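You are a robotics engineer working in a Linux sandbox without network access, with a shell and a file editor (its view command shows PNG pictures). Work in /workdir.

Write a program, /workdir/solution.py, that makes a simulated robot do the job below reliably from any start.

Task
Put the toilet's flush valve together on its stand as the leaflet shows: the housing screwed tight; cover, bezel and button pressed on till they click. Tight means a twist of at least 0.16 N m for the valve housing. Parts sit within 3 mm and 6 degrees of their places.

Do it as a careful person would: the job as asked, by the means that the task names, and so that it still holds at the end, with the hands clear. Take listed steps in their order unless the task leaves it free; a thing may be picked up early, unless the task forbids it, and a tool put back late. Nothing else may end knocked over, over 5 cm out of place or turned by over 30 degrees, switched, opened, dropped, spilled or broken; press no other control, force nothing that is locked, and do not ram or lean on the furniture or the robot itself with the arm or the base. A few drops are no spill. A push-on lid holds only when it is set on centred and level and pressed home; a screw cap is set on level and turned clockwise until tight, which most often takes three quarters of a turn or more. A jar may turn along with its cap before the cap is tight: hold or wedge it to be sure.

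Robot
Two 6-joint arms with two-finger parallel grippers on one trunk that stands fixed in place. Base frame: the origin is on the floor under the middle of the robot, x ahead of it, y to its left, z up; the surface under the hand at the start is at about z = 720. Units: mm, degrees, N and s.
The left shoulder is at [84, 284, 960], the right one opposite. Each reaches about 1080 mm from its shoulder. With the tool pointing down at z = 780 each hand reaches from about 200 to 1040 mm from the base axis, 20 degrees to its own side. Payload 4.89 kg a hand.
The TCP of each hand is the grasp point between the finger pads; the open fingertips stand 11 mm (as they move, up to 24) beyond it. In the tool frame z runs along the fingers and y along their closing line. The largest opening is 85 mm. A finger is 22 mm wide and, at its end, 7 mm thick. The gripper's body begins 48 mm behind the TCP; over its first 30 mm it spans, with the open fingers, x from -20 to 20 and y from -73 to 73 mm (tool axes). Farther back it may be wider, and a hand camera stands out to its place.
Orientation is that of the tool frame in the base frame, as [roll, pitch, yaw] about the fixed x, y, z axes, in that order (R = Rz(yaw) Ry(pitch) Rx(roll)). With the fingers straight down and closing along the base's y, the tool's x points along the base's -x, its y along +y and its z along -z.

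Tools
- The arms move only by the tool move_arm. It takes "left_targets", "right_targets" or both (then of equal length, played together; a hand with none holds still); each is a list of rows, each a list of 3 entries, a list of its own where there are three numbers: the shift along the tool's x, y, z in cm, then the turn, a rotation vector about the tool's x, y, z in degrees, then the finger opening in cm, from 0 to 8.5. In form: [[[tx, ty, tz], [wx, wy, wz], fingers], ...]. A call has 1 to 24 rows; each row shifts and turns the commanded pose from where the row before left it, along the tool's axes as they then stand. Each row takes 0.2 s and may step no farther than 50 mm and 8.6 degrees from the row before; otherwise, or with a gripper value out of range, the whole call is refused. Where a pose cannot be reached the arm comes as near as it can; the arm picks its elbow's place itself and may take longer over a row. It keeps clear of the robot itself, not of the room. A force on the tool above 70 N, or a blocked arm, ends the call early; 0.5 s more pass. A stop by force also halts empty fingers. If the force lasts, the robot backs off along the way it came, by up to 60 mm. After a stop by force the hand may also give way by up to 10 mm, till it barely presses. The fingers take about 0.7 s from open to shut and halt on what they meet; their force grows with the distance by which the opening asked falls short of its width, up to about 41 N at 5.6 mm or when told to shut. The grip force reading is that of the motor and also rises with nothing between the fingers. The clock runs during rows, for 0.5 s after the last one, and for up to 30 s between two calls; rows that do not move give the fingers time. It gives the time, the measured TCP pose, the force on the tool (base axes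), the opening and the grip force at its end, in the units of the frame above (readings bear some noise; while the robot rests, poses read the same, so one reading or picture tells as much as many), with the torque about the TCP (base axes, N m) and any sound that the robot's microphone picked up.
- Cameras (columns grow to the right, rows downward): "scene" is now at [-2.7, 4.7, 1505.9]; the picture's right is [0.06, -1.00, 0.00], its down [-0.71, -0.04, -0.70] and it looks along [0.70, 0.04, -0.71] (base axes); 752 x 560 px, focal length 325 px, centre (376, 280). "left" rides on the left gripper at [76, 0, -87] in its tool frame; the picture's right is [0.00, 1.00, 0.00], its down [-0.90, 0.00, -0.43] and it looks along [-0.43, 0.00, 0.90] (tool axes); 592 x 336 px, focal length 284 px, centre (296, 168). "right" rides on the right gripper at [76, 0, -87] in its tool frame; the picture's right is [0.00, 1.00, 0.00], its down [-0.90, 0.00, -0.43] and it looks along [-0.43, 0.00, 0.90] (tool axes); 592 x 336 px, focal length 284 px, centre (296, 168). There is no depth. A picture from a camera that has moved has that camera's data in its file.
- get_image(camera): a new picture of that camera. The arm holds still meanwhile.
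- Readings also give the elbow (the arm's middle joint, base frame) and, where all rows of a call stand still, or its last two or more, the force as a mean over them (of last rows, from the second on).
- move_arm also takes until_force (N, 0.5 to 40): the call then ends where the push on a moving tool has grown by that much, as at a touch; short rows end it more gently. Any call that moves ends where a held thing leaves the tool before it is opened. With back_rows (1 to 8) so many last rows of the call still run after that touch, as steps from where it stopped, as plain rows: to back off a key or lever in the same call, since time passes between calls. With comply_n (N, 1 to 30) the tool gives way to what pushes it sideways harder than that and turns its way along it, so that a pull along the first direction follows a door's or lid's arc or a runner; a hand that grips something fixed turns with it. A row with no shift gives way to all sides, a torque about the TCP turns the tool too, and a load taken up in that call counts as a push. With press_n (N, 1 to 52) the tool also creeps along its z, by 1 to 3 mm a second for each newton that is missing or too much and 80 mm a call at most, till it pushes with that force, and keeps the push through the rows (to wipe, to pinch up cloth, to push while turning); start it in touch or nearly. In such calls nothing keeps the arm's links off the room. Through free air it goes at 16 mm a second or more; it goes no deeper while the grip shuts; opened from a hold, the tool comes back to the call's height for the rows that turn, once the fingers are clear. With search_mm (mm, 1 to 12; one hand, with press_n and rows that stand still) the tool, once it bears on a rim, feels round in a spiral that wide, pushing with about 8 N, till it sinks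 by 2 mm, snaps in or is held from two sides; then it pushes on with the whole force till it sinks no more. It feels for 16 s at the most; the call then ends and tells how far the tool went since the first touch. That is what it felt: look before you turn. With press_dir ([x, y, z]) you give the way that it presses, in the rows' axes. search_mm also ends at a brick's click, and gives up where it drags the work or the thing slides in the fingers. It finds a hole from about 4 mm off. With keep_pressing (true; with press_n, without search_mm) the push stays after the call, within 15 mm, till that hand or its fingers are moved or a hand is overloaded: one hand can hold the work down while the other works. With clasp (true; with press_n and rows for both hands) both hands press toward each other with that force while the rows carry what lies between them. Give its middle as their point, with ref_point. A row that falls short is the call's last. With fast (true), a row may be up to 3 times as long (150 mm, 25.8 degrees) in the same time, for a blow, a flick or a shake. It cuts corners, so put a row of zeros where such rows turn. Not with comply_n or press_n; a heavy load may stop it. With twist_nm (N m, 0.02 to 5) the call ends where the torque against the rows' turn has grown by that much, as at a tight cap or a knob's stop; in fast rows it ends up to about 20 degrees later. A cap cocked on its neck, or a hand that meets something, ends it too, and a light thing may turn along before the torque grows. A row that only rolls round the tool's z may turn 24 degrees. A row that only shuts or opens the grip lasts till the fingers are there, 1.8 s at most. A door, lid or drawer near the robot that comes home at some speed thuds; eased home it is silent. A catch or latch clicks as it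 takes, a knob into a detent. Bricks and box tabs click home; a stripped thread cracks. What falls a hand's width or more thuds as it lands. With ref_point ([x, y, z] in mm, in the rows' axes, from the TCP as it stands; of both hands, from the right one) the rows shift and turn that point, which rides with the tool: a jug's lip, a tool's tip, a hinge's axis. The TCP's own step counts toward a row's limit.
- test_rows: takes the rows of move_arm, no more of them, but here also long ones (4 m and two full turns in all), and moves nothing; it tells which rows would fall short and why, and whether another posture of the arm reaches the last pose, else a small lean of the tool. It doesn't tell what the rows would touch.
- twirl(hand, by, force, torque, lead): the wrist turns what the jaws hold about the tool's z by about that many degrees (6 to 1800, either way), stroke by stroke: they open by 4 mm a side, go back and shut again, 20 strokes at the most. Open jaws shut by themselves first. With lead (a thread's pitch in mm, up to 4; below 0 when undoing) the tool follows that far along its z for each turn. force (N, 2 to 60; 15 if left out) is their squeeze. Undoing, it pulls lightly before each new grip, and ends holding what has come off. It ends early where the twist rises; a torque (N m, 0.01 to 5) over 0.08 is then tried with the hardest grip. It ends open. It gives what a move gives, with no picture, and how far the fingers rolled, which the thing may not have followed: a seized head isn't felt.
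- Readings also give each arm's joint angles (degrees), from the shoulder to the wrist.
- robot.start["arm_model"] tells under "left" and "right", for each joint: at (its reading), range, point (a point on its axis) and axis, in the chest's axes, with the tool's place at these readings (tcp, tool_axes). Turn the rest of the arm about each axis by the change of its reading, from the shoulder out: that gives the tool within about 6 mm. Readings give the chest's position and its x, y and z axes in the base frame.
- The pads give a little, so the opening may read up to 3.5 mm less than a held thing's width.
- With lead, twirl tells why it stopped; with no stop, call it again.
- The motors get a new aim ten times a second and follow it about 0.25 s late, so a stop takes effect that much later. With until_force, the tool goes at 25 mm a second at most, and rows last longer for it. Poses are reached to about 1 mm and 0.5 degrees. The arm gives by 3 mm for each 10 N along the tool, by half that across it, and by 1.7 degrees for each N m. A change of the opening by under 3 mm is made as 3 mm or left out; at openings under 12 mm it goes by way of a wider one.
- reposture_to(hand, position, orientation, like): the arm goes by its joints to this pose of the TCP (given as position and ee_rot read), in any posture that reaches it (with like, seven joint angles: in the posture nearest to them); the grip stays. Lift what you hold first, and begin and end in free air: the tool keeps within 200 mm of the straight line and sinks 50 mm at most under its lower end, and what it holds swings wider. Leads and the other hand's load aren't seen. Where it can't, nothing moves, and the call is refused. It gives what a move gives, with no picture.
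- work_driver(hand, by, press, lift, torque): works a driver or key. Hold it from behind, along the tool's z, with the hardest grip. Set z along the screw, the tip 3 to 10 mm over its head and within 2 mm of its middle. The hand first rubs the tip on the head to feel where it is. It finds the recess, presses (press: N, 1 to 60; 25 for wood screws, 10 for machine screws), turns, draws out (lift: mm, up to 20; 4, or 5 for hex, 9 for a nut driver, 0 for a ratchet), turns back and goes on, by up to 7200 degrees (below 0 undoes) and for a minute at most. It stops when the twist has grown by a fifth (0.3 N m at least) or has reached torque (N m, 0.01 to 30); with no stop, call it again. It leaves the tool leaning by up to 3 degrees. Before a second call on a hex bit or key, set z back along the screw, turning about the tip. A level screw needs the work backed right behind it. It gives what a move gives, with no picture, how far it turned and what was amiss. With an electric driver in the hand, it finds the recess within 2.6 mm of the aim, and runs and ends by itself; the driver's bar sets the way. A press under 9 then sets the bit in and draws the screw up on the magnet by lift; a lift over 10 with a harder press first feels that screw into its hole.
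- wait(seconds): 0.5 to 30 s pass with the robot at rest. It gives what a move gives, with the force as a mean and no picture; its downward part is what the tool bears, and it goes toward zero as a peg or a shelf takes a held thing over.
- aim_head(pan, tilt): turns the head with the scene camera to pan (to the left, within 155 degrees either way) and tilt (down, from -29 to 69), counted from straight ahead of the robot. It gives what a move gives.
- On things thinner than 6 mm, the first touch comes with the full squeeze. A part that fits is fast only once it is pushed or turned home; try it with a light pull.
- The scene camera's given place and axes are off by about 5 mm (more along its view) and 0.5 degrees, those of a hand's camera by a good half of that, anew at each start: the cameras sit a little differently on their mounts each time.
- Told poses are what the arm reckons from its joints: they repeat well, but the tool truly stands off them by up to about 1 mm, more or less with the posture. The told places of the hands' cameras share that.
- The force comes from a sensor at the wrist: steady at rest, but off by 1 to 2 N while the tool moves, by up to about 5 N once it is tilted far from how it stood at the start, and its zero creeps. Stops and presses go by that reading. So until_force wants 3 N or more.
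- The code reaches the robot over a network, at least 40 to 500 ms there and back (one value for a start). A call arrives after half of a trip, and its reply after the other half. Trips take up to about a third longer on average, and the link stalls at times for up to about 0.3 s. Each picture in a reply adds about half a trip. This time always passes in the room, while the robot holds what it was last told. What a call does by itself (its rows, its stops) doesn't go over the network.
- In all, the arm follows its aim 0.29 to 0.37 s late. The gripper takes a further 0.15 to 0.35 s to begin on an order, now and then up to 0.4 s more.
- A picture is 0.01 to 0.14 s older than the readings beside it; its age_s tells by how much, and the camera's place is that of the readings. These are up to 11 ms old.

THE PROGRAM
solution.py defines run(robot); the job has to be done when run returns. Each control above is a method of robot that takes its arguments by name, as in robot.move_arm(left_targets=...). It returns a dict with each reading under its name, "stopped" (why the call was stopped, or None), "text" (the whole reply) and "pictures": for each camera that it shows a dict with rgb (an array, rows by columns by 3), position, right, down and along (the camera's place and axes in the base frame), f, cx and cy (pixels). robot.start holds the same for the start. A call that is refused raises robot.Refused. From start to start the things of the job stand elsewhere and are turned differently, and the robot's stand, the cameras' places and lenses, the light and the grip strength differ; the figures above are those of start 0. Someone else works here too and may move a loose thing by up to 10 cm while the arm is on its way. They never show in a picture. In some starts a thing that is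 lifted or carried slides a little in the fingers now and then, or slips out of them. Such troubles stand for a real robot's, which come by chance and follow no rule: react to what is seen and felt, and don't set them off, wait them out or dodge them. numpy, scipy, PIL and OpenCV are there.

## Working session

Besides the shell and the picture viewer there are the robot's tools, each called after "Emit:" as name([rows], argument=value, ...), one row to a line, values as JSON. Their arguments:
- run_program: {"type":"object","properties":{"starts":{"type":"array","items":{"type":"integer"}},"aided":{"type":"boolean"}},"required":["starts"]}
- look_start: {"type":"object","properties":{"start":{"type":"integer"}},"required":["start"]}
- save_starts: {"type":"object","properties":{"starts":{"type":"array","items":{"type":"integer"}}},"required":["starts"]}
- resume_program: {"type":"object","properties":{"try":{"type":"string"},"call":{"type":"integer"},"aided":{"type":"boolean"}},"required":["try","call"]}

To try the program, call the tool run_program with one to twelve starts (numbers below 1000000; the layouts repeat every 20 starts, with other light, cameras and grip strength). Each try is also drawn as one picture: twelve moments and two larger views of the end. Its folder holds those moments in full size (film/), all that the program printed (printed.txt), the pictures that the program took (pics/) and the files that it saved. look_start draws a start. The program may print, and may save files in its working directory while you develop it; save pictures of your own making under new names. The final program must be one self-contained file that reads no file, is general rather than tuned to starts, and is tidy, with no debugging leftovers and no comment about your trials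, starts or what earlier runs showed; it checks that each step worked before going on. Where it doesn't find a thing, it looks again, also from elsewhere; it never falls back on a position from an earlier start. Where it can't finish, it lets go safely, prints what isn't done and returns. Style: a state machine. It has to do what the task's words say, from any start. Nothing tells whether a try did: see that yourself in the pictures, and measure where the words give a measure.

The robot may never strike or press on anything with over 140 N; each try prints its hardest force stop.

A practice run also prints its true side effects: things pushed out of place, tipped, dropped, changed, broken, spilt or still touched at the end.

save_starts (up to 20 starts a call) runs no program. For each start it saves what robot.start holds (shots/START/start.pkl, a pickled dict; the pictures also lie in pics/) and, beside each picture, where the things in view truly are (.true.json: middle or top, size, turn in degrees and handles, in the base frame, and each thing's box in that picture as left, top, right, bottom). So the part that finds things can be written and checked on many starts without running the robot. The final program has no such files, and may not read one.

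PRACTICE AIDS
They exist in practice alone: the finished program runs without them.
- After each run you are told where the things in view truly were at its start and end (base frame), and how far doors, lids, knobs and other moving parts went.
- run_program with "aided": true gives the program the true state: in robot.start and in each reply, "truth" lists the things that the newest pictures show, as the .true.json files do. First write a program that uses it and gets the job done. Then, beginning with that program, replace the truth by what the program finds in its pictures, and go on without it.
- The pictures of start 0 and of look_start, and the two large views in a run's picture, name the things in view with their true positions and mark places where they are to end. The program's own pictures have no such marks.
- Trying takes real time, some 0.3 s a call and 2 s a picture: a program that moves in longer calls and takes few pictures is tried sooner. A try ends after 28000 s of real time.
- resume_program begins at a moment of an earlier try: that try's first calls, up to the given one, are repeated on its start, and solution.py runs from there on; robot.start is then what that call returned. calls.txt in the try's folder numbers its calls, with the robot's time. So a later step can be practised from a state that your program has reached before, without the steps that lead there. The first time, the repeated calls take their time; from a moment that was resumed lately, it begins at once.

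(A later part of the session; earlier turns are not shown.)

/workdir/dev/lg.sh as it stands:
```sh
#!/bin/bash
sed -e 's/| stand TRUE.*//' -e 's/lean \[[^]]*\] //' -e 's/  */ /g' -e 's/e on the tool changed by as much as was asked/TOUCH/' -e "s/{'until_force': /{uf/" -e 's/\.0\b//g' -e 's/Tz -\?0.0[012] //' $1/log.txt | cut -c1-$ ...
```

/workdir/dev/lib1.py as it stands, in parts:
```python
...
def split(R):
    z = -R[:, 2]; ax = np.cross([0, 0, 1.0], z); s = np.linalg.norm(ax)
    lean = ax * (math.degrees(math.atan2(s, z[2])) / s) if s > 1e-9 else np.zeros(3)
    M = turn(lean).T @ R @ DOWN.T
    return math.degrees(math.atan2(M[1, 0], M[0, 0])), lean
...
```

```bash
cd /workdir && for s in 16; do echo "== $s"; dev/lg.sh runs/025_start$s 170 | awk '/v087_examine_bezel/{f=1} f{print; n++} n>75{exit}' | grep -v -E "^ ?[0-9.]+ [lr] n[0-9]+ w85 ->"; done; for s in 20; do echo "== $s"; dev/lg.sh runs/025_start$s 170 | awk '/v083_carry/{f=1} f{print; n++} n>22{exit}' | grep -v -E "^ ?[0-9.]+ [lr] n[0-9]+ w85 ->"; done
```

```text
== 16
 PIC v087_examine_bezel TRUE [615, -189, 738] yaw -92 tilt 26 z [715, 762] 
 tumbled 3 [ 617. -188. 742.] [ 614.7 -188. 738. ] t26 0.75 | [ 616.6 -188. 734.2] t14 0.53 | [ 615.7 -189.6 737.8] t39 0.48
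GRIP button bezel
 727.5 r n21 w72 -> [ 619.4 -156.8 806. ] yaw 59.4 F [ 2.4 -0.8 17.7] Tz -0.20 w 72.4 TRUE [615, -189, 738] yaw -92 tilt 26 z [715, 762]
 728.8 r n2 w72 -> [ 618.9 -156.8 806.3] yaw 59.4 F [ 5.6 -2.4 34.5] Tz -0.53 w 72.4 TRUE [615, -189, 738] yaw -92 tilt 26 z [715, 762]
 730 r n2 w72 -> [ 619.5 -157.4 805.9] yaw 59.5 F [ 8.9 -3.5 51.8] Tz -0.79 w 72.4 TRUE [615, -189, 738] yaw -92 tilt 26 z [715, 762]
RECOVER button bezel
 731.3 r n2 w72 -> [ 619.5 -157.5 805.8] yaw 59.4 F [ 9.1 -3.8 51.8] Tz -0.80 w 72.4 TRUE [615, -189, 738] yaw -92 tilt 26 z [715, 762]
 732.6 r n2 w72 -> [ 613.1 -145.1 815.9] yaw 60.3 F [ 1.1 -0.8 21.5] Tz -0.18 w 72.4 TRUE [615, -189, 738] yaw -92 tilt 26 z [715, 762]
 733.9 r n2 w72 -> [ 611.7 -139.6 820.6] yaw 60.8 F [-1. 0.5 6.1] Tz 0.08 w 72.4 TRUE [615, -189, 738] yaw -92 tilt 26 z [715, 762]
 735.2 r n2 w72 -> [ 610.6 -137.9 821.7] yaw 61 F [-1.2 0.7 2.2] Tz 0.12 w 72.4 TRUE [615, -189, 738] yaw -92 tilt 26 z [715, 762]
 736.6 r n3 w72 -> [ 619.8 -157.8 807. ] yaw 59.7 F [-0.5 0.6 3.3] Tz 0.04 w 72.4 TRUE [615, -189, 738] yaw -92 tilt 26 z [715, 762]
 739.1 r n8 w72 -> [ 619.4 -156. 933. ] yaw 59.6 F [-0.7 0.6 -0.9] w 72.4 TRUE [615, -189, 738] yaw -92 tilt 26 z [715, 762]
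SEEK button bezel
 741.9 r n10 w72 -> [ 599.3 -194.1 935.1] yaw -0.2 F [-0.5 0.7 -0.7] w 72.4 TRUE [615, -189, 738] yaw -92 tilt 26 z [715, 762]
 PIC v088_seek_bezel TRUE [615, -189, 738] yaw -92 tilt 26 z [715, 762] 
 stand True [635.66 -78.75 720. ] tilt 0 yaw 0.1 0.99
 stock button [ 676. -295. 728.] 0.85; bezel [ 613. -185. 728.] 0.48
 tumbled 1 [ 617. -182. 742.] [ 615.7 -187.7 736.2] t25 0.72 | [ 622.2 -184.7 727.3] t24 0.69 | [ 619.8 -186.8 726.6] t12 0.64
 tumbled 1 [ 621. -390. 742.] [ 635.2 -387.2 745. ] t124 0.00 | [ 634.6 -387.5 744.6] t56 0.00
 tumbled 1 [ 571. -296. 742.] 
 strays [array([ 616., -188., 742.])]
EXAMINE button bezel
 PIC v089_examine_bezel TRUE [615, -189, 738] yaw -92 tilt 26 z [715, 762] 
 PIC v090_examine_bezel TRUE [615, -189, 738] yaw -92 tilt 26 z [715, 762] 
 PIC v091_examine_bezel TRUE [615, -189, 738] yaw -92 tilt 26 z [715, 762] 
 tumbled 3 [ 616. -188. 742.] [ 614.7 -188.1 738.3] t26 0.75 | [ 616.2 -188.2 735.2] t16 0.54 | [ 618.6 -189.3 737.7] t46 0.45
GRIP button bezel
 768.6 r n10 w72 -> [ 615.3 -154.6 807.5] yaw -19.8 F [-1.1 0.6 -1. ] Tz 0.12 w 72.4 thud TRUE [615, -189, 738] yaw -92 tilt 26 z [715, 762]
 769.9 r n2 w72 -> [ 616.3 -153.8 808.5] yaw -20.3 F [-1.6 0.8 -1.3] Tz 0.14 w 72.4 TRUE [615, -189, 738] yaw -92 tilt 26 z [715, 762]
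 774.4 r n21 w72 {uf6} -> [ 616.1 -174.6 766. ] yaw -20.2 F [-0.9 -0.3 0.5] Tz 0.13 w 72.4 TOUCH TRUE [615, -189, 738] yaw -92 tilt 26 z [715, 762]
 776.1 r n4 w72 -> [ 615.4 -154.2 807.9] yaw -20.1 F [-1.4 1. -1.6] Tz 0.13 w 72.4 TRUE [615, -189, 738] yaw -92 tilt 26 z [715, 762]
SEEK button bezel
 778.7 r n9 w72 -> [ 599.6 -193.8 935.8] yaw 0.2 F [-0.8 0.1 -0.9] Tz 0.03 w 72.4 TRUE [615, -189, 738] yaw -92 tilt 26 z [715, 762]
 PIC v092_seek_bezel TRUE [615, -189, 738] yaw -92 tilt 26 z [715, 762] 
 stand True [635.79 -78.61 720. ] tilt 0 yaw 0.1 0.74
 stock button [ 676. -295. 728.] 0.85; bezel [ 614. -185. 728.] 0.54
 tumbled 1 [571. -41. 742.] [557.9 -53.9 747.3] t105 0.48 | [565.7 -54. 742.8] t113 0.52 | [544.1 -46.2 745.2] t106 0.43
 tumbled 1 [ 618. -183. 742.] [ 616. -187.5 735.5] t25 0.77 | [ 624. -177.6 730.6] t45 0.71 | [ 623.7 -184.7 723.3] t22 0.62
 tumbled 1 [ 626. -389. 742.] [ 627. -386.7 745.1] t56 0.00 | [ 627.8 -386.6 745.3] t124 0.00
 strays [array([ 616., -188., 742.])]
EXAMINE button bezel
 PIC v093_examine_bezel TRUE [615, -189, 738] yaw -92 tilt 26 z [715, 762] 
 PIC v094_examine_bezel TRUE [615, -189, 738] yaw -92 tilt 26 z [715, 762] 
 PIC v095_examine_bezel TRUE [615, -189, 738] yaw -92 tilt 26 z [715, 762] 
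 tumbled 3 [ 616. -188. 742.] [ 615. -188.1 738.1] t26 0.79 | [ 618. -187.5 735.6] t22 0.54 | [ 616.1 -187.5 735.2] t10 0.47
GRIP button bezel
 806.5 r n15 w72 -> [ 616.3 -153.1 808.3] yaw 19.9 F [-1.4 0.4 -1.3] Tz 0.18 w 72.4 TRUE [615, -189, 738] yaw -92 tilt 26 z [715, 762]
 810.9 r n21 w72 {uf6} -> [ 615.7 -174.2 766.5] yaw 19.9 F [-1.4 0.5 0.2] Tz 0.15 w 72.4 TOUCH TRUE [615, -189, 738] yaw -92 tilt 26 z [715, 762]
 812.6 r n4 w72 -> [ 616. -153. 807.4] yaw 19.9 F [-1.4 0.6 -1.6] Tz 0.12 w 72.4 TRUE [615, -189, 738] yaw -92 tilt 26 z [715, 762]
SEEK button bezel
 815.2 r n9 w72 -> [ 600. -193.9 935.7] yaw -0 F [-0.6 0.6 -0.7] Tz 0.04 w 72.4 TRUE [615, -189, 738] yaw -92 tilt 26 z [715, 762]
 PIC v096_seek_bezel TRUE [615, -189, 738] yaw -92 tilt 26 z [715, 762] 
 stand True [635.5 -78.66 720. ] tilt 0 yaw 0.1 0.74
 stock button [ 675. -295. 728.] 0.84; bezel [ 614. -186. 727.] 0.49
 tumbled 1 [570. -41. 742.] [553.1 -50.7 746.1] t106 0.43 | [558.3 -60.9 741.9] t63 0.39 | [559.6 -54.3 746.3] t104 0.36
 tumbled 1 [ 618. -183. 742.] [ 616.1 -187.9 734.4] t25 0.78 | [ 619.6 -189. 727.4] t28 0.76 | [ 622.8 -177.5 732.7] t46 0.72
 tumbled 1 [ 570. -304. 742.] 
 strays [array([ 616., -188., 742.])]
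EXAMINE button bezel
 PIC v097_examine_bezel TRUE [615, -189, 738] yaw -92 tilt 26 z [715, 762] 
 PIC v098_examine_bezel TRUE [615, -189, 738] yaw -92 tilt 26 z [715, 762] 
 PIC v099_examine_bezel TRUE [615, -189, 738] yaw -92 tilt 26 z [715, 762] 
 tumbled 3 [ 616. -188. 742.] [ 614.8 -188.2 738.3] t27 0.77 | [ 616.8 -188.5 734.5] t20 0.57 | [ 615.7 -186.1 737. ] t8 0.47
GRIP button bezel
 840.4 r n7 w72 -> [ 614.9 -161.8 790.4] yaw -85.2 F [-1.1 0.8 -1. ] Tz 0.14 w 72.4 TRUE [615, -189, 738] yaw -92 tilt 26 z [715, 762]
 843.9 r n15 w72 {uf6} -> [ 615.9 -175.2 764.7] yaw -85.3 F [-0.2 -0.1 1. ] w 72.4 TOUCH TRUE [615, -189, 738] yaw -92 tilt 26 z [715, 762]
== 20
 PIC v083_carry_bezel TRUE [685, 119, 901] yaw -147 tilt 1 z [887, 915] 
 hold True [ 1.81 0.7 26.82] axis [-0.12 -0. -0.99] 0.69 world [685.33 119.45 888.02] tilt 1.4 yaw -70.4
 stand True [685.87 121.54 720. ] tilt 0 yaw 0.1 0.71
 644.5 l n2 w45 -> [684.1 121.3 908.6] yaw 0.2 F [-0.1 -0.5 0.3] w 50.7 TRUE [684, 121, 895] yaw -147 tilt 0 z [882, 908]
INSERT button bezel
 646.7 l n7 w45 {uf6} -> [685.5 121.2 888.7] yaw 0.2 F [ 0.2 -0.5 0.5] w 50.7 TRUE [686, 121, 875] yaw -147 tilt 0 z [862, 888]
 648 l n3 w45 -> [684. 121.1 908.3] yaw 0.2 F [-0.5 -0.2 -0.1] w 50.7 TRUE [684, 121, 895] yaw -147 tilt 0 z [881, 908]
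CARRY button bezel
 649.4 l n3 w45 -> [684.2 121.2 915.3] yaw 0.2 F [-0.2 -0.6 -0.1] w 50.7 TRUE [684, 121, 902] yaw -147 tilt 0 z [888, 915]
 PIC v084_carry_bezel TRUE [684, 121, 901] yaw -147 tilt 0 z [888, 915] 
 hold True [ 2.34 0.66 26.82] axis [-0.12 -0. -0.99] 0.75 world [685.05 121.82 888.39] tilt 0.2 yaw -70.1
 stand True [686.36 121.19 720. ] tilt 0 yaw 0.1 0.72
 651 l n2 w45 -> [685.7 121.1 909.4] yaw -0.2 F [-0.7 -0.4 0.2] w 50.7 TRUE [686, 121, 896] yaw -147 tilt 0 z [883, 909]
INSERT button bezel
 653.4 l n8 w45 {uf6} -> [686. 120.5 888. ] yaw -0.2 F [-0.2 -0.4 0.5] w 50.7 TRUE [684, 120, 878] yaw -147 tilt 1 z [865, 892]
 655 l n4 w45 -> [685.3 121. 909.3] yaw -0.3 F [-0.3 -0.4 0. ] w 50.7 TRUE [684, 121, 900] yaw -147 tilt 1 z [886, 913]
CARRY button bezel
 656.3 l n3 w45 -> [686. 120.3 916.2] yaw 0.2 F [-0.5 0.1 -0.2] w 50.7 TRUE [684, 120, 906] yaw -146 tilt 2 z [892, 920]
 PIC v085_carry_bezel TRUE [684, 120, 906] yaw -146 tilt 2 z [892, 920] 
 hold True [ 0.53 0.63 27.89] axis [-0.1 -0.01 -1. ] 0.56 world [688.83 120.89 888.44] tilt 1.3 yaw -70.3
 stand True [685.63 121.15 720. ] tilt 0 yaw 0.1 0.70
 658 l n2 w45 -> [684.6 120.7 909.5] yaw -0.2 F [-0.5 -0.1 0.5] w 50.7 TRUE [683, 121, 900] yaw -147 tilt 1 z [886, 913]
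INSERT button bezel
```

```bash
cd /workdir && cat > dev/seq.py <<'EOF'
import sys,re
ab=dict(SURVEY='',CALIBRATE='',SEEK='k',SIGHT='s',EXAMINE='X',GRIP='G',SET_DOWN='D',CARRY='c',INSERT='I',SCREW='W',RELEASE='r',CHECK='?',PRESS='P',ADVANCE='',RECOVER='!',GIVE_UP='#',CLEAR='')
normal=re.compile(r'^k{1,3}sGcIW?r\?P?$')
for d in sys.argv[1:]:
    seq={}; info={}; part=None; mx=0; t=0
    for l in open(d+'/log.txt'):
        w=l.split()
        if not w: continue
        if w[0] in ab and len(w)>2: part=w[2]; seq[part]=seq.get(part,'')+ab[w[0]]
        if w[0]=='DROP': info[part]=w[3]
        m=re.search(r'PIC v\d+_(seek|check|examine).*?TRUE \[(.*?)\].*?tilt (\S+).*?stand TRUE \[(.*?)\]',l)
        if m and '!' in seq.get(part,'') and '@' not in info.get(part,''):
            c=eval(m[2]); s=eval(m[4]); info[part]=info.get(part,'')+'@(%d,%d,%d)t%s'%(c[0]-s[0],c[1]-s[1],c[2],m[3])
        m=re.match(r'\s+([\d.]+) [lr] n\d+ w\d+ (\{.*?\})? -> .* F \[(.*?)\]',l)
        if m:
            t=float(m[1]); F=max(abs(float(x)) for x in m[3].split())
            if not m[2] and F>mx and seq.get(part,'x')[-1:] not in 'PWr': mx=F; wh=part+':'+seq.get(part,'')[-1:]
    print(d[5:],'%.0fs'%t,'maxF %.0f %s'%(mx,wh),'|',' | '.join('%s %s %s'%(p,info.get(p,''),q) for p,q in seq.items() if not normal.match(q)))
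EOF
python3 dev/seq.py runs/025_*
```

```text
025_start16 1180s maxF 52 bezel:G | seat mid@(71,184,752)t0 ksGc!kXGcIr? | seal over@(0,0,779)t0 ksGc!? | piston mid@(102,-160,787)t0 ksGc!kXGcIr? | housing low@(0,0,799)t0 ksGc!?Wr? | float mid@(45,145,744)t0 ksGc!?XkXGcIr? | cover mid@(-24,-284,744)t0 ksGc!kXGcIr?P | ring late@(-18,135,735)t180 ksGc!?XkXGcIr? | bezel late@(-20,-109,738)t26 ksGc!?XkXG!kXGkXGkXGkXGcIcIcIcIcIDXGcIcIcIcIcIDXGcIcIcIcIcIDXGcIcIcIcI#D
025_start17 1075s maxF 5 bezel:D | seat mid@(110,169,752)t0 ksGc!kXGcIr? | seal late@(4,86,730)t21 ksGc!?XkXGkXGkXGcIr? | piston mid@(122,-162,787)t0 ksGc!kXGcIr? | housing low@(1,0,799)t0 ksGc!?Wr? | float late@(31,75,743)t28 ksGc!?XkXGcIr? | cover late@(-26,-75,744)t20 ksGc!?XkXGcIr?P | ring mid@(6,265,735)t0 ksGc!kXGcIr? | bezel over@(-186,-144,733)t180 ksGc!?XkXkXkXGDXkXGDXGcIr?P | button low@(1,1,893)t0 ksGc!?P
025_start18 981s maxF 6 piston:G | seat low@(0,0,757)t0 ksGc!? | seal late@(-27,157,737)t15 ksGc!?XkXGcIr? | piston late@(-49,-78,737)t98 ksGc!?XkXGkXGDXGcIr? | housing late@(94,6,749)t90 ksGc!?XkXGDXGDXGcIWr? | float low@(0,-1,823)t0 ksGc!? | cover low@(0,0,833)t0 ksGc!?P | ring over@(-1,0,852)t0 ksGc!? | bezel late@(-23,-166,742)t0 ksGc!?XkXGcIr?P | button mid@(34,-218,738)t0 ksGc!kXGcIr?P
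025_start19 1334s maxF 7 bezel:G | seat mid@(101,160,752)t0 ksGc!kXGcIr? | seal late@(-13,148,736)t12 ksGc!?XkXGcIr? | piston mid@(101,-160,787)t0 ksGc!kXGcIr? | housing low@(0,0,799)t0 ksGc!?Wr? | float over@(61,139,744)t0 ksGc!?XkXGcIr? | cover over@(-12,-83,744)t160 ksGc!?XkXGDXGkXGDXGDXGcIr?P | ring late@(-7,94,726)t0 ksGc!?XkXGcIr? | bezel low@(-189,-139,733)t0 ksGc!c!D!?XkXGkXkXGkXkXkXGcIcIcIcIcIDXGcIcIcIcIcIDXGcIcIcIcIcIDXGcIcIcI#D
025_start20 911s maxF 1 ring:G | seat over@(0,0,757)t0 ksGc!? | seal over@(-1,1,780)t3 ksGc!? | piston mid@(103,-160,787)t0 ksGc!kXGcIr? | housing mid@(106,-283,758)t0 ksGc!kXGcIWr? | float late@(13,92,735)t0 ksGc!?XkXGcIr? | cover low@(0,0,833)t0 ksGc!?P | ring late@(-15,106,731)t17 ksGc!?XkXGkXGcIr? | bezel low@(-178,120,733)t0 ksGc!c!DXGcIcIcIcIcIDXGcIcIcIcIcIDXGcIcIcIcIcIDXGcIcIcI#D
025_start21 779s maxF 3 piston:c | seat low@(0,1,757)t0 ksGc!? | seal low@(1,1,780)t4 ksGc!? | piston low@(2,2,821)t1 ksGc!ccIcIcIcIccIr? | housing mid@(187,-296,758)t0 ksGc!kXGcIWr? | float over@(85,70,735)t180 ksGc!?XkXGcIr? | cover late@(59,-307,744)t0 ksGc!kXGcIr?P | ring late@(28,85,726)t0 ksGc!?XkXGcIr? | bezel over@(-79,38,734)t4 ksGc!?XkXGcIr?P | button mid@(93,-171,738)t0 ksGc!kXGcIr?XGcIr?P
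```

```bash
cd /workdir && show(){ echo "== $1 $2"; dev/lg.sh runs/025_start$1 165 | awk -v p="$2" -v N=$3 '$0 ~ p{f=1} f{print; n++} n>N{exit}' | grep -v -E "^ ?[0-9.]+ [lr] n[0-9]+ w85 ->|PIC|stand True|stock|tumbled 1" | sed -e 's/ z \[.*//' ; }; show 17 "DROP rubber seal" 100 | tail -n +8;  show 18 "DROP valve piston" 60 | tail -n +12; show 20 "DROP spacer ring" 62 | tail -n +12
```

```text
 161.7 l n4 w19 -> [666. 39. 935.1] yaw 0.1 F [ 0.4 -0.1 -0.5] w 19.2 TRUE [669, 108, 730] yaw -95 tilt 21
CHECK rubber seal
 check [663.56 22.68 776.65] tilt 1.4 yaw -2.2 0.00
EXAMINE rubber seal
 tumbled 3 [665. 22. 781.] 
SEEK rubber seal
 strays [array([668., 108., 732.])]
EXAMINE rubber seal
 tumbled 3 [668. 108. 732.] [668.1 107.9 731. ] t20 0.92 | [668.2 107.9 730.8] t161 0.94 | [667.5 107. 730.1] t131 0.40
GRIP rubber seal
 204.7 l n12 w19 -> [670.7 162.1 832. ] yaw -0.2 F [ 1.2 -1.8 1.5] Tz -0.03 w 19.6 TRUE [669, 108, 730] yaw -95 tilt 21
 212.2 l n31 w19 {uf6} -> [669.5 135.4 756.8] yaw -0.3 F [ 1.6 -0.9 2.2] w 19.6 TOUCH TRUE [669, 108, 730] yaw -95 tilt 21
 214.1 l n5 w19 -> [670.4 161.9 832. ] yaw 0.2 F [ 1.6 -1.3 1. ] Tz -0.06 w 19.6 TRUE [669, 108, 730] yaw -95 tilt 21
SEEK rubber seal
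 216.3 l n7 w19 -> [652.6 106.8 935.5] yaw 0.3 F [ 0.7 -0.3 -0.5] Tz 0.03 w 19.6 TRUE [669, 108, 730] yaw -95 tilt 21
 strays [array([668., 108., 732.])]
EXAMINE rubber seal
 tumbled 3 [668. 108. 732.] [668.1 108. 730.9] t161 0.94 | [668.1 108.1 731.1] t20 0.88 | [667.8 107.5 731. ] t40 0.43
GRIP rubber seal
 239.8 l n7 w19 -> [682. 156.5 828.7] yaw -40.2 F [ 1.1 -1. 0.8] w 19.6 TRUE [669, 108, 730] yaw -95 tilt 21
 247.1 l n29 w19 {uf6} -> [680.5 131.5 757.8] yaw -40.3 F [ 1.7 -1.3 1.6] Tz -0.04 w 19.6 TOUCH TRUE [669, 108, 730] yaw -95 tilt 21
 248.9 l n5 w19 -> [682.1 156.6 829.1] yaw -40.2 F [ 1.8 -1.1 1.1] Tz -0.08 w 19.6 TRUE [669, 108, 730] yaw -95 tilt 21
SEEK rubber seal
 251.9 l n11 w19 -> [653.4 106.6 934.9] yaw 0.1 F [ 0.8 -0.2 -1.1] Tz 0.03 w 19.6 TRUE [669, 108, 730] yaw -95 tilt 21
 strays [array([668., 108., 732.])]
EXAMINE rubber seal
 tumbled 3 [668. 108. 732.] [668.1 107.9 730.9] t160 0.94 | [668.1 108. 731. ] t20 0.92 | [668.7 107.5 728.8] t140 0.44
GRIP rubber seal
 276.7 l n12 w19 -> [670. 125.2 832.4] yaw 0.3 F [ 1.4 -1.4 0.5] Tz -0.05 w 19.2 TRUE [669, 108, 730] yaw -95 tilt 21
 283.7 l n27 w19 {uf6} -> [668.2 99.1 758.9] yaw 0.3 F [ 1.9 -0.9 1.1] Tz -0.06 w 19.2 TRUE [669, 108, 730] yaw -95 tilt 21
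 286 l n2 w5 -> [668.2 99.1 758.9] yaw 0.3 F [ 1.7 -0.9 1.2] Tz -0.05 w 11.2 TRUE [668, 107, 730] yaw -91 tilt 21
 hold True [ 0.38 17.79 26.46] axis [ 0.03 0. -1. ] 0.87 world [667.11 107.04 728.03] tilt 19.6 yaw 28.2
CARRY rubber seal
 288.4 l n6 w5 -> [664.3 3.9 844.1] yaw -0.3 F [ 0.8 -0.1 -0.6] Tz 0.03 w 11.2 TRUE [664, 21, 820] yaw -91 tilt 2
 hold True [ 0.37 17.49 26.33] axis [ 0.01 0. -1. ] 0.84 world [663.42 21.48 817.84] tilt 0.7 yaw 27.3
 290 l n2 w5 -> [666.3 5.3 811.7] yaw 0.2 F [ 0.1 -0.4 0.4] Tz 0.03 w 11.2 TRUE [666, 22, 788] yaw -91 tilt 2
INSERT rubber seal
 291.9 l n5 w5 {uf6} -> [666.5 5. 804.4] yaw 0.2 F [ 0.2 -0.4 0.6] Tz 0.04 w 11.2 TOUCH TRUE [666, 22, 780] yaw -91 tilt 2
RELEASE rubber seal
 293.5 l n2 w19 -> [666.5 5. 804.3] yaw 0.2 F [ 0. -0.1 0.3] w 19.6 TRUE [666, 22, 780] yaw -91 tilt 2
 294.7 l n2 w19 -> [666.2 5.1 824.1] yaw 0.2 F [ 0.3 -0.7 -0.8] w 19.6 TRUE [666, 22, 780] yaw -91 tilt 2
CHECK rubber seal
 check [664.89 22.65 778.67] tilt 1.5 yaw -2.2 0.90
ADVANCE rubber seal
SEEK valve piston
 tumbled 3 [736. -29. 839.] [726.7 -28.9 812.6] t17 0.28 | [713.3 -24.2 806.7] t174 0.25 | [730. -51.9 805.2] t174 0.23
SEEK valve piston
 strays [array([ 686., -108., 751.])]
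EXAMINE valve piston
 tumbled 3 [ 686. -108. 751.] [ 686.7 -107.6 737. ] t98 0.78 | [ 687.3 -107.9 737.3] t81 0.45 | [ 686.2 -106. 730.4] t87 0.37
GRIP valve piston
 291.8 r n11 w35 -> [ 719.5 -119.8 795.7] yaw -19.9 F [ 0.7 -0.4 -0.2] Tz -0.03 w 34.7 TRUE [686, -108, 737] yaw 57 tilt 98
 296.1 r n18 w35 {uf6} -> [ 699. -112.1 759.4] yaw -19.9 F [0.1 0.1 0.8] w 34.7 TOUCH TRUE [686, -108, 737] yaw 57 tilt 98
 297.9 r n4 w35 -> [ 719.6 -120.1 796.1] yaw -20 F [-0.2 0.1 -1.1] Tz -0.04 w 34.7 TRUE [686, -108, 737] yaw 57 tilt 98
SEEK valve piston
 300.9 r n11 w35 -> [ 721.7 -129.6 935.8] yaw -0.3 F [-0.5 -0.9 0. ] w 34.7 TRUE [686, -108, 737] yaw 57 tilt 98
 strays [array([ 687., -107., 751.])]
EXAMINE valve piston
 tumbled 3 [ 687. -107. 751.] [ 686.7 -107.7 736.9] t98 0.77 | [ 687.4 -108. 737.2] t81 0.46 | [679.2 -97. 756.8] t96 0.26
GRIP valve piston
 347.3 r n11 w35 -> [649.8 -90.3 794.8] yaw -24.9 F [-0.5 -0.4 1.4] Tz 0.14 w 35.1 TRUE [686, -108, 737] yaw 57 tilt 98
 352.1 r n19 w35 {uf6} -> [ 678.2 -104. 752. ] yaw -25 F [-3.8 -0.4 5.2] Tz 0.19 w 35.1 TRUE [686, -108, 737] yaw 57 tilt 98
 353.8 r n2 w15 -> [ 679.2 -103.8 751.6] yaw -25 F [-0.8 -1. 5.6] Tz 0.09 w 21.4 TRUE [687, -108, 737] yaw 54 tilt 98
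 hold True [-51.85 0.77 46.72] axis [ 0.89 -0.02 -0.45] 0.46 world [ 742.4 -132.28 743.44] tilt 98.6 yaw -116.1
SET_DOWN valve piston
 tumbled 3 [686. 120. 888.] [669. 141.3 866.4] t107 0.05 | [668.1 140.6 866.5] t73 0.05 | [673.4 138.1 889.3] t98 0.06
SEEK spacer ring
 strays [array([672., 228., 735.])]
EXAMINE spacer ring
 tumbled 3 [672. 228. 735.] [670.6 226.8 730.5] t15 0.85 | [670.6 226.9 730.1] t164 0.92
GRIP spacer ring
 529.9 l n8 w58 -> [669.2 212.5 781.4] yaw -84.9 F [-0.7 0.1 0.5] w 58.5 TRUE [670, 226, 731] yaw -88 tilt 17
 531.2 l n12 w58 {uf6} -> [670.1 213.1 780.7] yaw -85 F [-1.4 0.5 1. ] Tz -0.05 w 58.5 TOUCH TRUE [670, 226, 731] yaw -88 tilt 17
 532.3 l n2 w58 -> [669.1 212.3 782. ] yaw -85 F [-0.8 0. 0.1] w 58.5 TRUE [670, 226, 731] yaw -88 tilt 17
SEEK spacer ring
 536.7 l n18 w58 -> [654.6 228. 934.8] yaw -0.1 F [-0.5 -0.3 -0.1] w 58.5 TRUE [670, 226, 731] yaw -88 tilt 17
 strays [array([671., 227., 735.])]
EXAMINE spacer ring
 tumbled 3 [671. 227. 735.] [670.5 226.7 730.5] t15 0.86 | [670.5 226.8 730.1] t164 0.92
GRIP spacer ring
 556.3 l n9 w58 -> [668.4 210.5 790.7] yaw -39.9 F [-1.3 0.7 0.3] Tz -0.05 w 58.5 TRUE [670, 226, 731] yaw -88 tilt 17
 560.1 l n15 w58 {uf6} -> [670.1 221.9 749.1] yaw -39.9 F [-1.1 0.5 0.8] Tz -0.04 w 58.5 TRUE [670, 226, 731] yaw -88 tilt 17
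 562.2 l n2 w31 -> [670.1 221.9 749.3] yaw -39.9 F [-1.1 0. 0.9] Tz -0.04 w 37.2 TRUE [671, 227, 731] yaw -88 tilt 17
 hold True [-0.21 0.61 25.38] axis [-0.03 -0. -1. ] 0.74 world [671.36 228.93 724.93] tilt 16.5 yaw -56
CARRY spacer ring
 565.8 l n12 w31 -> [684. 119. 913.9] yaw -0.1 F [-0.5 0.9 0.3] w 37.2 TRUE [684, 119, 895] yaw -48 tilt 1
```

```bash
cd /workdir && show(){ echo "== $1 $2"; dev/lg.sh runs/025_start$1 165 | awk -v p="$2" -v N=$3 '$0 ~ p{f=1} f{print; n++} n>N{exit}' | grep -v -E "^ ?[0-9.]+ [lr] n[0-9]+ w85 ->|PIC|stand True|stock|tumbled 1" | sed -e 's/ z \[.*//' ; }; show 19 "DROP valve cover" 150 | tail -n +12;  show 21 "DROP flush button" 90 | tail -n +18
```

```text
 tumbled 3 [685. -79. 886.] [677.3 -84.4 830.1] t16 0.39 | [677.5 -85.2 835.4] t159 0.36 | [676.5 -85.3 835.1] t17 0.36
SEEK valve cover
 strays [array([ 673., -164., 744.])]
EXAMINE valve cover
 tumbled 3 [ 673. -164. 744.] [ 672.2 -163.6 743.2] t161 0.87 | [ 672.1 -163.4 743.8] t19 0.77 | [ 673.6 -163.2 735.1] t11 0.62
GRIP valve cover
 564.2 r n23 w80 -> [ 647.8 -231.1 844.6] yaw 69.9 F [ 1. 0.5 -0.4] w 80 TRUE [673, -163, 744] yaw 70 tilt 160
 573.5 r n39 w80 {uf6} -> [ 669.8 -170.2 752.1] yaw 69.9 F [ 1.3 0.6 -0.5] w 80 TRUE [673, -163, 744] yaw 70 tilt 160
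 575.9 r n2 w53 -> [ 669.7 -170.3 752.2] yaw 70.4 F [ 1.4 0.6 -0.4] Tz 0.05 w 60.8 TRUE [672, -163, 744] yaw 70 tilt 160
 hold True [-5.49 -0.71 -1.84] axis [0.3 0.04 0.95] 0.53 world [ 671.53 -167.31 756.86] tilt 161.9 yaw 164.3
SET_DOWN valve cover
 579.4 r n13 w53 -> [ 512.7 -208.4 765.8] yaw 89.8 F [ 0.8 -0.2 -0.9] w 60.8 TRUE [513, -204, 756] yaw 89 tilt 178
 582 r n9 w53 {uf4} -> [ 513.9 -208. 745.1] yaw 89.8 F [ 1.2 -0.2 0.3] w 60.4 TOUCH TRUE [514, -204, 735] yaw 89 tilt 180
 583.7 r n2 w80 -> [ 513.8 -208. 745.1] yaw 89.8 F [ 1.2 0. -0.1] w 80.4 TRUE [514, -204, 735] yaw 89 tilt 180
 585.4 r n5 w80 -> [ 509.7 -228.9 812.1] yaw 89.8 F [ 0.9 0. -0.9] w 80.4 TRUE [514, -204, 735] yaw 89 tilt 180
 587.6 r n7 w80 -> [ 509.9 -228.5 935.1] yaw 89.6 F [ 0.3 -0.1 -0.2] w 80.4 TRUE [514, -204, 735] yaw 89 tilt 180
EXAMINE valve cover
 tumbled 3 [ 514. -203. 733.] [ 514.2 -203.6 735.2] t179 0.80 | [ 513.9 -203.6 735.4] t0 0.78 | [ 515.2 -204.5 732.9] t25 0.52
GRIP valve cover
 609 r n13 w80 -> [ 487.2 -203.3 773.1] yaw 0.1 F [ 2.8 2.2 -3.1] Tz -0.19 w 80.4 TRUE [514, -204, 735] yaw 89 tilt 180
 612.2 r n12 w80 {uf6} -> [ 507. -204. 744.5] yaw 0.1 F [ 2.8 2.1 -2.3] Tz -0.18 w 80.4 TRUE [514, -204, 735] yaw 89 tilt 180
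 615 r n2 w53 -> [ 507. -204.1 744.6] yaw 0.1 F [ 2.4 1.9 -2.3] Tz -0.17 w 60 TRUE [514, -204, 735] yaw 89 tilt 180
 hold False [-8.94 0.48 -0.55] axis [ 0.56 -0. 0.83] 0.24 world [ 514.02 -203.62 750.15] tilt 179.5 yaw 166.9
 617.3 r n2 w80 -> [ 507.5 -203.7 744.6] yaw 0.1 F [ 2.7 2.2 -2. ] Tz -0.18 w 80 TRUE [515, -204, 735] yaw 89 tilt 180
 618.6 r n3 w80 -> [ 487.6 -203.2 773. ] yaw 0.2 F [ 2.5 2. -2.4] Tz -0.20 w 80 TRUE [515, -204, 735] yaw 89 tilt 180
SEEK valve cover
 621.6 r n11 w80 -> [ 498.4 -204.1 935.2] yaw -0.1 F [ 0. 0.1 -0.6] w 80 TRUE [515, -204, 735] yaw 89 tilt 180
 strays [array([ 514., -204., 744.])]
EXAMINE valve cover
 tumbled 3 [ 514. -204. 744.] [ 514.9 -204.3 734.9] t179 0.80 | [ 514.6 -204.2 735.2] t0 0.76 | [ 516.2 -204.3 734. ] t44 0.50
GRIP valve cover
 648.6 r n22 w80 -> [ 502.1 -227.2 773.7] yaw 59.8 F [ 1.5 0. -1.2] Tz 0.05 w 80 TRUE [515, -204, 735] yaw 89 tilt 180
 649.7 r n2 w80 -> [ 501.2 -227.6 772.8] yaw 59.9 F [ 1.9 0.5 -1.9] Tz 0.07 w 80 TRUE [515, -204, 735] yaw 89 tilt 180
 652.9 r n12 w80 {uf6} -> [ 511.4 -209.9 743.5] yaw 60 F [ 1.8 0. -1.4] Tz 0.09 w 80 TRUE [515, -204, 735] yaw 89 tilt 180
 654.6 r n2 w53 -> [ 511.3 -209.9 743.6] yaw 60 F [ 2. 0.1 -1.2] Tz 0.10 w 59.6 TRUE [515, -204, 735] yaw 89 tilt 180
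 hold True [-8.87 0.01 -2.1 ] axis [0.57 0. 0.82] 0.92 world [ 514.31 -204.66 750.42] tilt 179.9 yaw -2.5
SET_DOWN valve cover
 659.1 r n18 w53 -> [ 513.8 -196.2 776. ] yaw 90.3 F [1.1 1.5 1.6] Tz -0.04 w 59.6 TRUE [514, -206, 769] yaw -179 tilt 90
 661.5 r n9 w53 {uf4} -> [ 514. -196.7 756.8] yaw 90.3 F [0.9 1.2 1.5] w 59.6 TOUCH TRUE [514, -207, 750] yaw -179 tilt 90
 663.2 r n2 w80 -> [ 514. -196.7 756.8] yaw 90.3 F [1.1 1.2 0.9] Tz -0.06 w 80.8 TRUE [508, -207, 750] yaw 180 tilt 90
 665 r n5 w80 -> [ 513.4 -139.1 796.6] yaw 90.3 F [0.8 1.7 1.2] Tz -0.04 w 80.8 TRUE [508, -207, 750] yaw 180 tilt 90
 668.3 r n13 w80 -> [ 514.3 -138.6 935.1] yaw 90.1 F [ 0.6 0.5 -0.7] w 80.8 TRUE [508, -207, 750] yaw 180 tilt 90
EXAMINE valve cover
 tumbled 3 [ 514. -205. 751.] [ 507.4 -206.9 750.5] t90 0.84 | [ 507.5 -206.9 750.5] t91 0.80 | [ 508. -207.6 749.1] t102 0.52
GRIP valve cover
 693.6 r n25 w80 -> [ 508.3 -244.5 802.9] yaw 90 F [ 0.5 -1.5 0.1] w 80.4 TRUE [508, -207, 750] yaw 180 tilt 90
 694.8 r n2 w80 -> [ 507.4 -245.3 802.8] yaw 90 F [ 0.5 -1.6 -0.3] w 80.4 TRUE [508, -207, 750] yaw 180 tilt 90
 699.1 r n18 w80 {uf6} -> [ 507.1 -214.5 759.1] yaw 90 F [ 1.3 -1.3 0.5] Tz 0.07 w 80.4 TRUE [508, -207, 750] yaw 180 tilt 90
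 701.3 r n2 w53 -> [ 507.1 -214.6 759.2] yaw 89.8 F [ 1.3 -0.7 -0.1] Tz 0.05 w 60 TRUE [507, -207, 750] yaw -180 tilt 90
 hold True [-12.89 0.34 20.44] axis [ 0.81 -0.02 -0.58] 0.91 world [ 506.77 -192.25 750.01] tilt 89.7 yaw -0.9
SET_DOWN valve cover
 705.4 r n16 w53 -> [ 513.9 -194.9 762.7] yaw 90.1 F [0.8 1.5 0.8] Tz -0.03 w 60 TRUE [514, -205, 755] yaw -106 tilt 1
 707.8 r n9 w53 {uf4} -> [ 513.9 -195. 742.9] yaw 90.2 F [0.8 0.8 2.4] w 60 TOUCH TRUE [514, -206, 735] yaw -106 tilt 0
 709.6 r n2 w80 -> [ 513.9 -195. 742.9] yaw 90.1 F [1.1 1.8 1.1] Tz -0.04 w 80 TRUE [514, -205, 735] yaw -106 tilt 0
 711.3 r n5 w80 -> [ 512.7 -137.7 783.9] yaw 90.2 F [0.9 0.4 0.5] Tz -0.04 w 80 TRUE [514, -205, 735] yaw -106 tilt 0
 714.7 r n13 w80 -> [ 512.7 -137.5 935.2] yaw 90 F [ 0.1 0. -0.2] w 80 TRUE [514, -205, 735] yaw -106 tilt 0
EXAMINE valve cover
 tumbled 3 [ 514. -204. 736.] [ 514. -205.5 735.2] t0 0.92 | [ 518.4 -206.1 734.1] t19 0.51 | [ 513.9 -205.5 735.1] t179 0.41
GRIP valve cover
 736.7 r n12 w80 -> [ 513.6 -205.6 775.9] yaw 0.1 F [-0.5 -0.4 -0.8] w 80 TRUE [514, -205, 735] yaw -106 tilt 0
 739.3 r n9 w80 {uf6} -> [ 514.4 -204.8 750.5] yaw 0.1 F [ 0.9 -0.1 -0.3] w 80 TRUE [514, -205, 735] yaw -106 tilt 0
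 741 r n2 w53 -> [ 514.3 -204.8 750.6] yaw 0.1 F [ 0.2 -0.2 0. ] w 60 TRUE [514, -205, 735] yaw -106 tilt 0
 hold True [ 0.51 -0.64 30.19] axis [ 0. -0. -1.] 0.93 world [ 513.73 -205.34 720.41] tilt 0.2 yaw 176.6
CARRY valve cover
 743.9 r n10 w53 -> [684.1 -78.7 919.7] yaw 0.1 F [ 0.6 -0.1 -0.8] w 60 TRUE [684, -79, 904] yaw -106 tilt 0
 hold True [-0.01 -0.71 30.62] axis [ 0.01 -0. -1. ] 0.88 world [684.06 -79.25 889.08] tilt 0.5 yaw 176.6
 745.3 r n2 w53 -> [686. -78.9 912.1] yaw 0.1 F [ 0.5 -0.1 -0.3] w 60 TRUE [686, -80, 897] yaw -106 tilt 0
INSERT valve cover
 750.9 r n24 w53 {uf6} -> [685.6 -79.1 848.2] yaw 0.1 F [ 0.5 -0.1 1.1] w 60 TOUCH TRUE [686, -80, 833] yaw -106 tilt 0
RELEASE valve cover
 752.4 r n2 w80 -> [685.5 -79.1 848.2] yaw 0.1 F [0.9 0.3 0.4] w 80 TRUE [685, -80, 833] yaw -106 tilt 0
 754 r n4 w80 -> [685.7 -79.3 905.7] yaw 0.1 F [ 0.1 -0.2 -1.3] w 80 TRUE [685, -80, 833] yaw -106 tilt 0
CHECK valve cover
 check [684.67 -79.5 817.67] tilt 0.2 yaw -0.2 0.93
PRESS valve cover
 757.5 r n3 w34 -> [685.8 -79.8 908. ] yaw 0.1 F [0.2 0.4 0.2] w 33.6 TRUE [685, -80, 833] yaw -106 tilt 0
 758.7 r n2 w34 -> [684.9 -79.2 907.9] yaw 0.1 F [ 0.9 0.5 -0.3] w 33.6 TRUE [685, -80, 833] yaw -106 tilt 0
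 762.5 r n15 w34 {uf4} -> [684.5 -79.9 870. ] yaw 0.1 F [ 0.5 -0.2 1.2] w 33.6 TOUCH TRUE [685, -80, 833] yaw -106 tilt 0
 764.2 r n5 w34 {'press_n': 22} -> [685. -79.3 869.2] yaw 0.1 F [-3.8 -2.4 22.9] w 34.8 TRUE [686, -80, 832] yaw -106 tilt 0
 766.9 r n5 w34 {'press_n': 36} -> [684.8 -79.5 867.5] yaw 0.3 F [-7.1 -3.2 37.6] w 39.2 snap TRUE [686, -80, 831] yaw -106 tilt 0
 768 r n2 w34 -> [684.1 -79.9 872. ] yaw 0.4 F [ 0.5 0.2 -0.9] w 32 2 (right hand): the held thing left the tool TRUE [685, -80, 831] yaw -106 tilt 0
 769.1 r n2 w34 -> [685.7 -79.2 908. ] yaw 0.4 F [ 0.7 -0.4 -1.1] w 34.8 TRUE [685, -80, 831] yaw -106 tilt 0
ADVANCE valve cover
 721 r n2 w33 -> [651. -87.7 762.7] yaw -0.1 F [ 0.6 0.3 -0.2] w 39.9 TRUE [652, -88, 738] yaw -90 tilt 0
 hold True [-0.21 -0.17 34.12] axis [-0.01 -0.01 -1. ] 0.75 world [652.04 -88.59 728.6 ] tilt 1 yaw 0.6
CARRY flush button
 723.9 r n10 w33 -> [559.4 85. 938.6] yaw 0.3 F [0.8 0.2 0.2] w 39.9 TRUE [560, 86, 914] yaw -90 tilt 1
 hold True [-1.21 0.1 34.46] axis [ 0.02 -0.01 -1. ] 0.90 world [560.97 84.92 904.15] tilt 1.7 yaw 1.1
 725.2 r n2 w33 -> [561.2 83.3 932.1] yaw -0.3 F [0. 0.9 0.9] w 39.9 TRUE [561, 84, 908] yaw -91 tilt 2
 726.3 r n2 w33 -> [560.6 84.5 930.8] yaw 0.2 F [ 0.6 0.7 -0.2] w 39.9 TRUE [560, 85, 907] yaw -90 tilt 3
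 727.4 r n2 w33 -> [560.8 83.5 931.2] yaw 0.2 F [0.5 0.2 0.3] w 39.9 TRUE [561, 84, 907] yaw -90 tilt 3
INSERT flush button
 729.7 r n7 w33 {uf6} -> [561.3 83.9 917.7] yaw 0.1 F [0.9 0.9 1.4] w 39.9 TOUCH TRUE [561, 84, 893] yaw -90 tilt 2
RELEASE flush button
 731.1 r n2 w60 -> [561.2 83.8 917.5] yaw 0.1 F [ 0.8 0.9 -0.4] w 60.4 TRUE [560, 84, 893] yaw -91 tilt 0
 732.2 r n2 w60 -> [561.4 83.8 936.9] yaw 0.1 F [ 0.8 0.4 -0.5] w 60.4 TRUE [560, 84, 893] yaw -91 tilt 0
CHECK flush button
 check [561.33 83.47 878.63] tilt 0.9 yaw -2.7 0.75
EXAMINE flush button
 tumbled 3 [561. 84. 893.] [560.3 84.3 892.9] t6 0.78 | [561. 84.9 890.7] t176 0.79 | [559.7 85.4 893.5] t149 0.62
GRIP flush button
 754.7 l n6 w60 -> [556.7 87.6 935.3] yaw -39.7 F [ 0.1 -0.1 1.5] w 60.4 TRUE [560, 84, 893] yaw -91 tilt 0
 756.8 l n7 w60 {uf6} -> [558.7 86.3 917.6] yaw -39.7 F [0.3 0.2 0.7] w 60.4 TRUE [560, 84, 893] yaw -91 tilt 0
 759.1 l n2 w33 -> [558.6 86.3 917.8] yaw -39.7 F [ 0.1 -0.3 0.9] w 39.5 TRUE [560, 85, 893] yaw -92 tilt 0
 hold True [ 0.09 0.5 35.65] axis [-0.09 0. -1. ] 0.78 world [561.51 84.61 882.31] tilt 0.2 yaw -86.5
CARRY flush button
 761.6 l n8 w33 -> [558. 82.5 939. ] yaw -0.1 F [0.2 0.5 0.2] w 39.5 TRUE [560, 83, 914] yaw -52 tilt 0
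 hold True [ 0.51 0.57 34.6 ] axis [-0.06 0. -1. ] 0.85 world [560.81 83.24 904.51] tilt 2 yaw -46.9
 763 l n2 w33 -> [559.2 84.7 931.9] yaw -0.1 F [0.1 0.1 0.9] w 39.5 TRUE [560, 85, 907] yaw -52 tilt 2
INSERT flush button
 765.1 l n7 w33 {uf6} -> [558.9 84.2 918. ] yaw -0.2 F [0.8 0.2 2.6] w 39.5 TOUCH TRUE [560, 84, 893] yaw -52 tilt 2
RELEASE flush button
 766.9 l n2 w60 -> [558.9 84.2 918.1] yaw -0.2 F [0.6 0. 0.2] w 60.4 TRUE [560, 84, 893] yaw -53 tilt 0
 767.9 l n2 w60 -> [558.7 84.3 936.5] yaw -0.2 F [0.2 0. 0.2] w 60.4 TRUE [560, 84, 893] yaw -53 tilt 0
CHECK flush button
 check [560.07 85.65 882.15] tilt 0.7 yaw -2.7 0.71
PRESS flush button
 770.7 l n3 w0 -> [561. 84.7 934.6] yaw -0.1 F [0.6 0.3 0.1] w 0 TRUE [560, 84, 893] yaw -53 tilt 0
 772.3 l n5 w0 {uf4} -> [560.9 84.9 926.4] yaw -0.1 F [0. 0.4 1.4] w 0 TOUCH TRUE [560, 84, 893] yaw -53 tilt 0
 774 l n5 w0 {'press_n': 22} -> [561.4 84.7 924.8] yaw -0.1 F [-1.9 0.6 20.5] w 0 snap TRUE [561, 84, 891] yaw -53 tilt 0
 775.1 l n2 w0 -> [561.4 84.9 928.6] yaw -0.1 F [0.1 0.1 0.3] w 0 TRUE [560, 84, 892] yaw -53 tilt 0
 776.2 l n2 w0 -> [560.4 84.7 934.8] yaw -0.2 F [ 0.2 0. -0.5] w 0 TRUE [560, 84, 892] yaw -53 tilt 0
ADVANCE flush button
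CLEAR 
 778.7 l n9 w0 -> [539.5 399.9 959.2] yaw -0.1 F [0.2 0.2 0.6] w 0 
```

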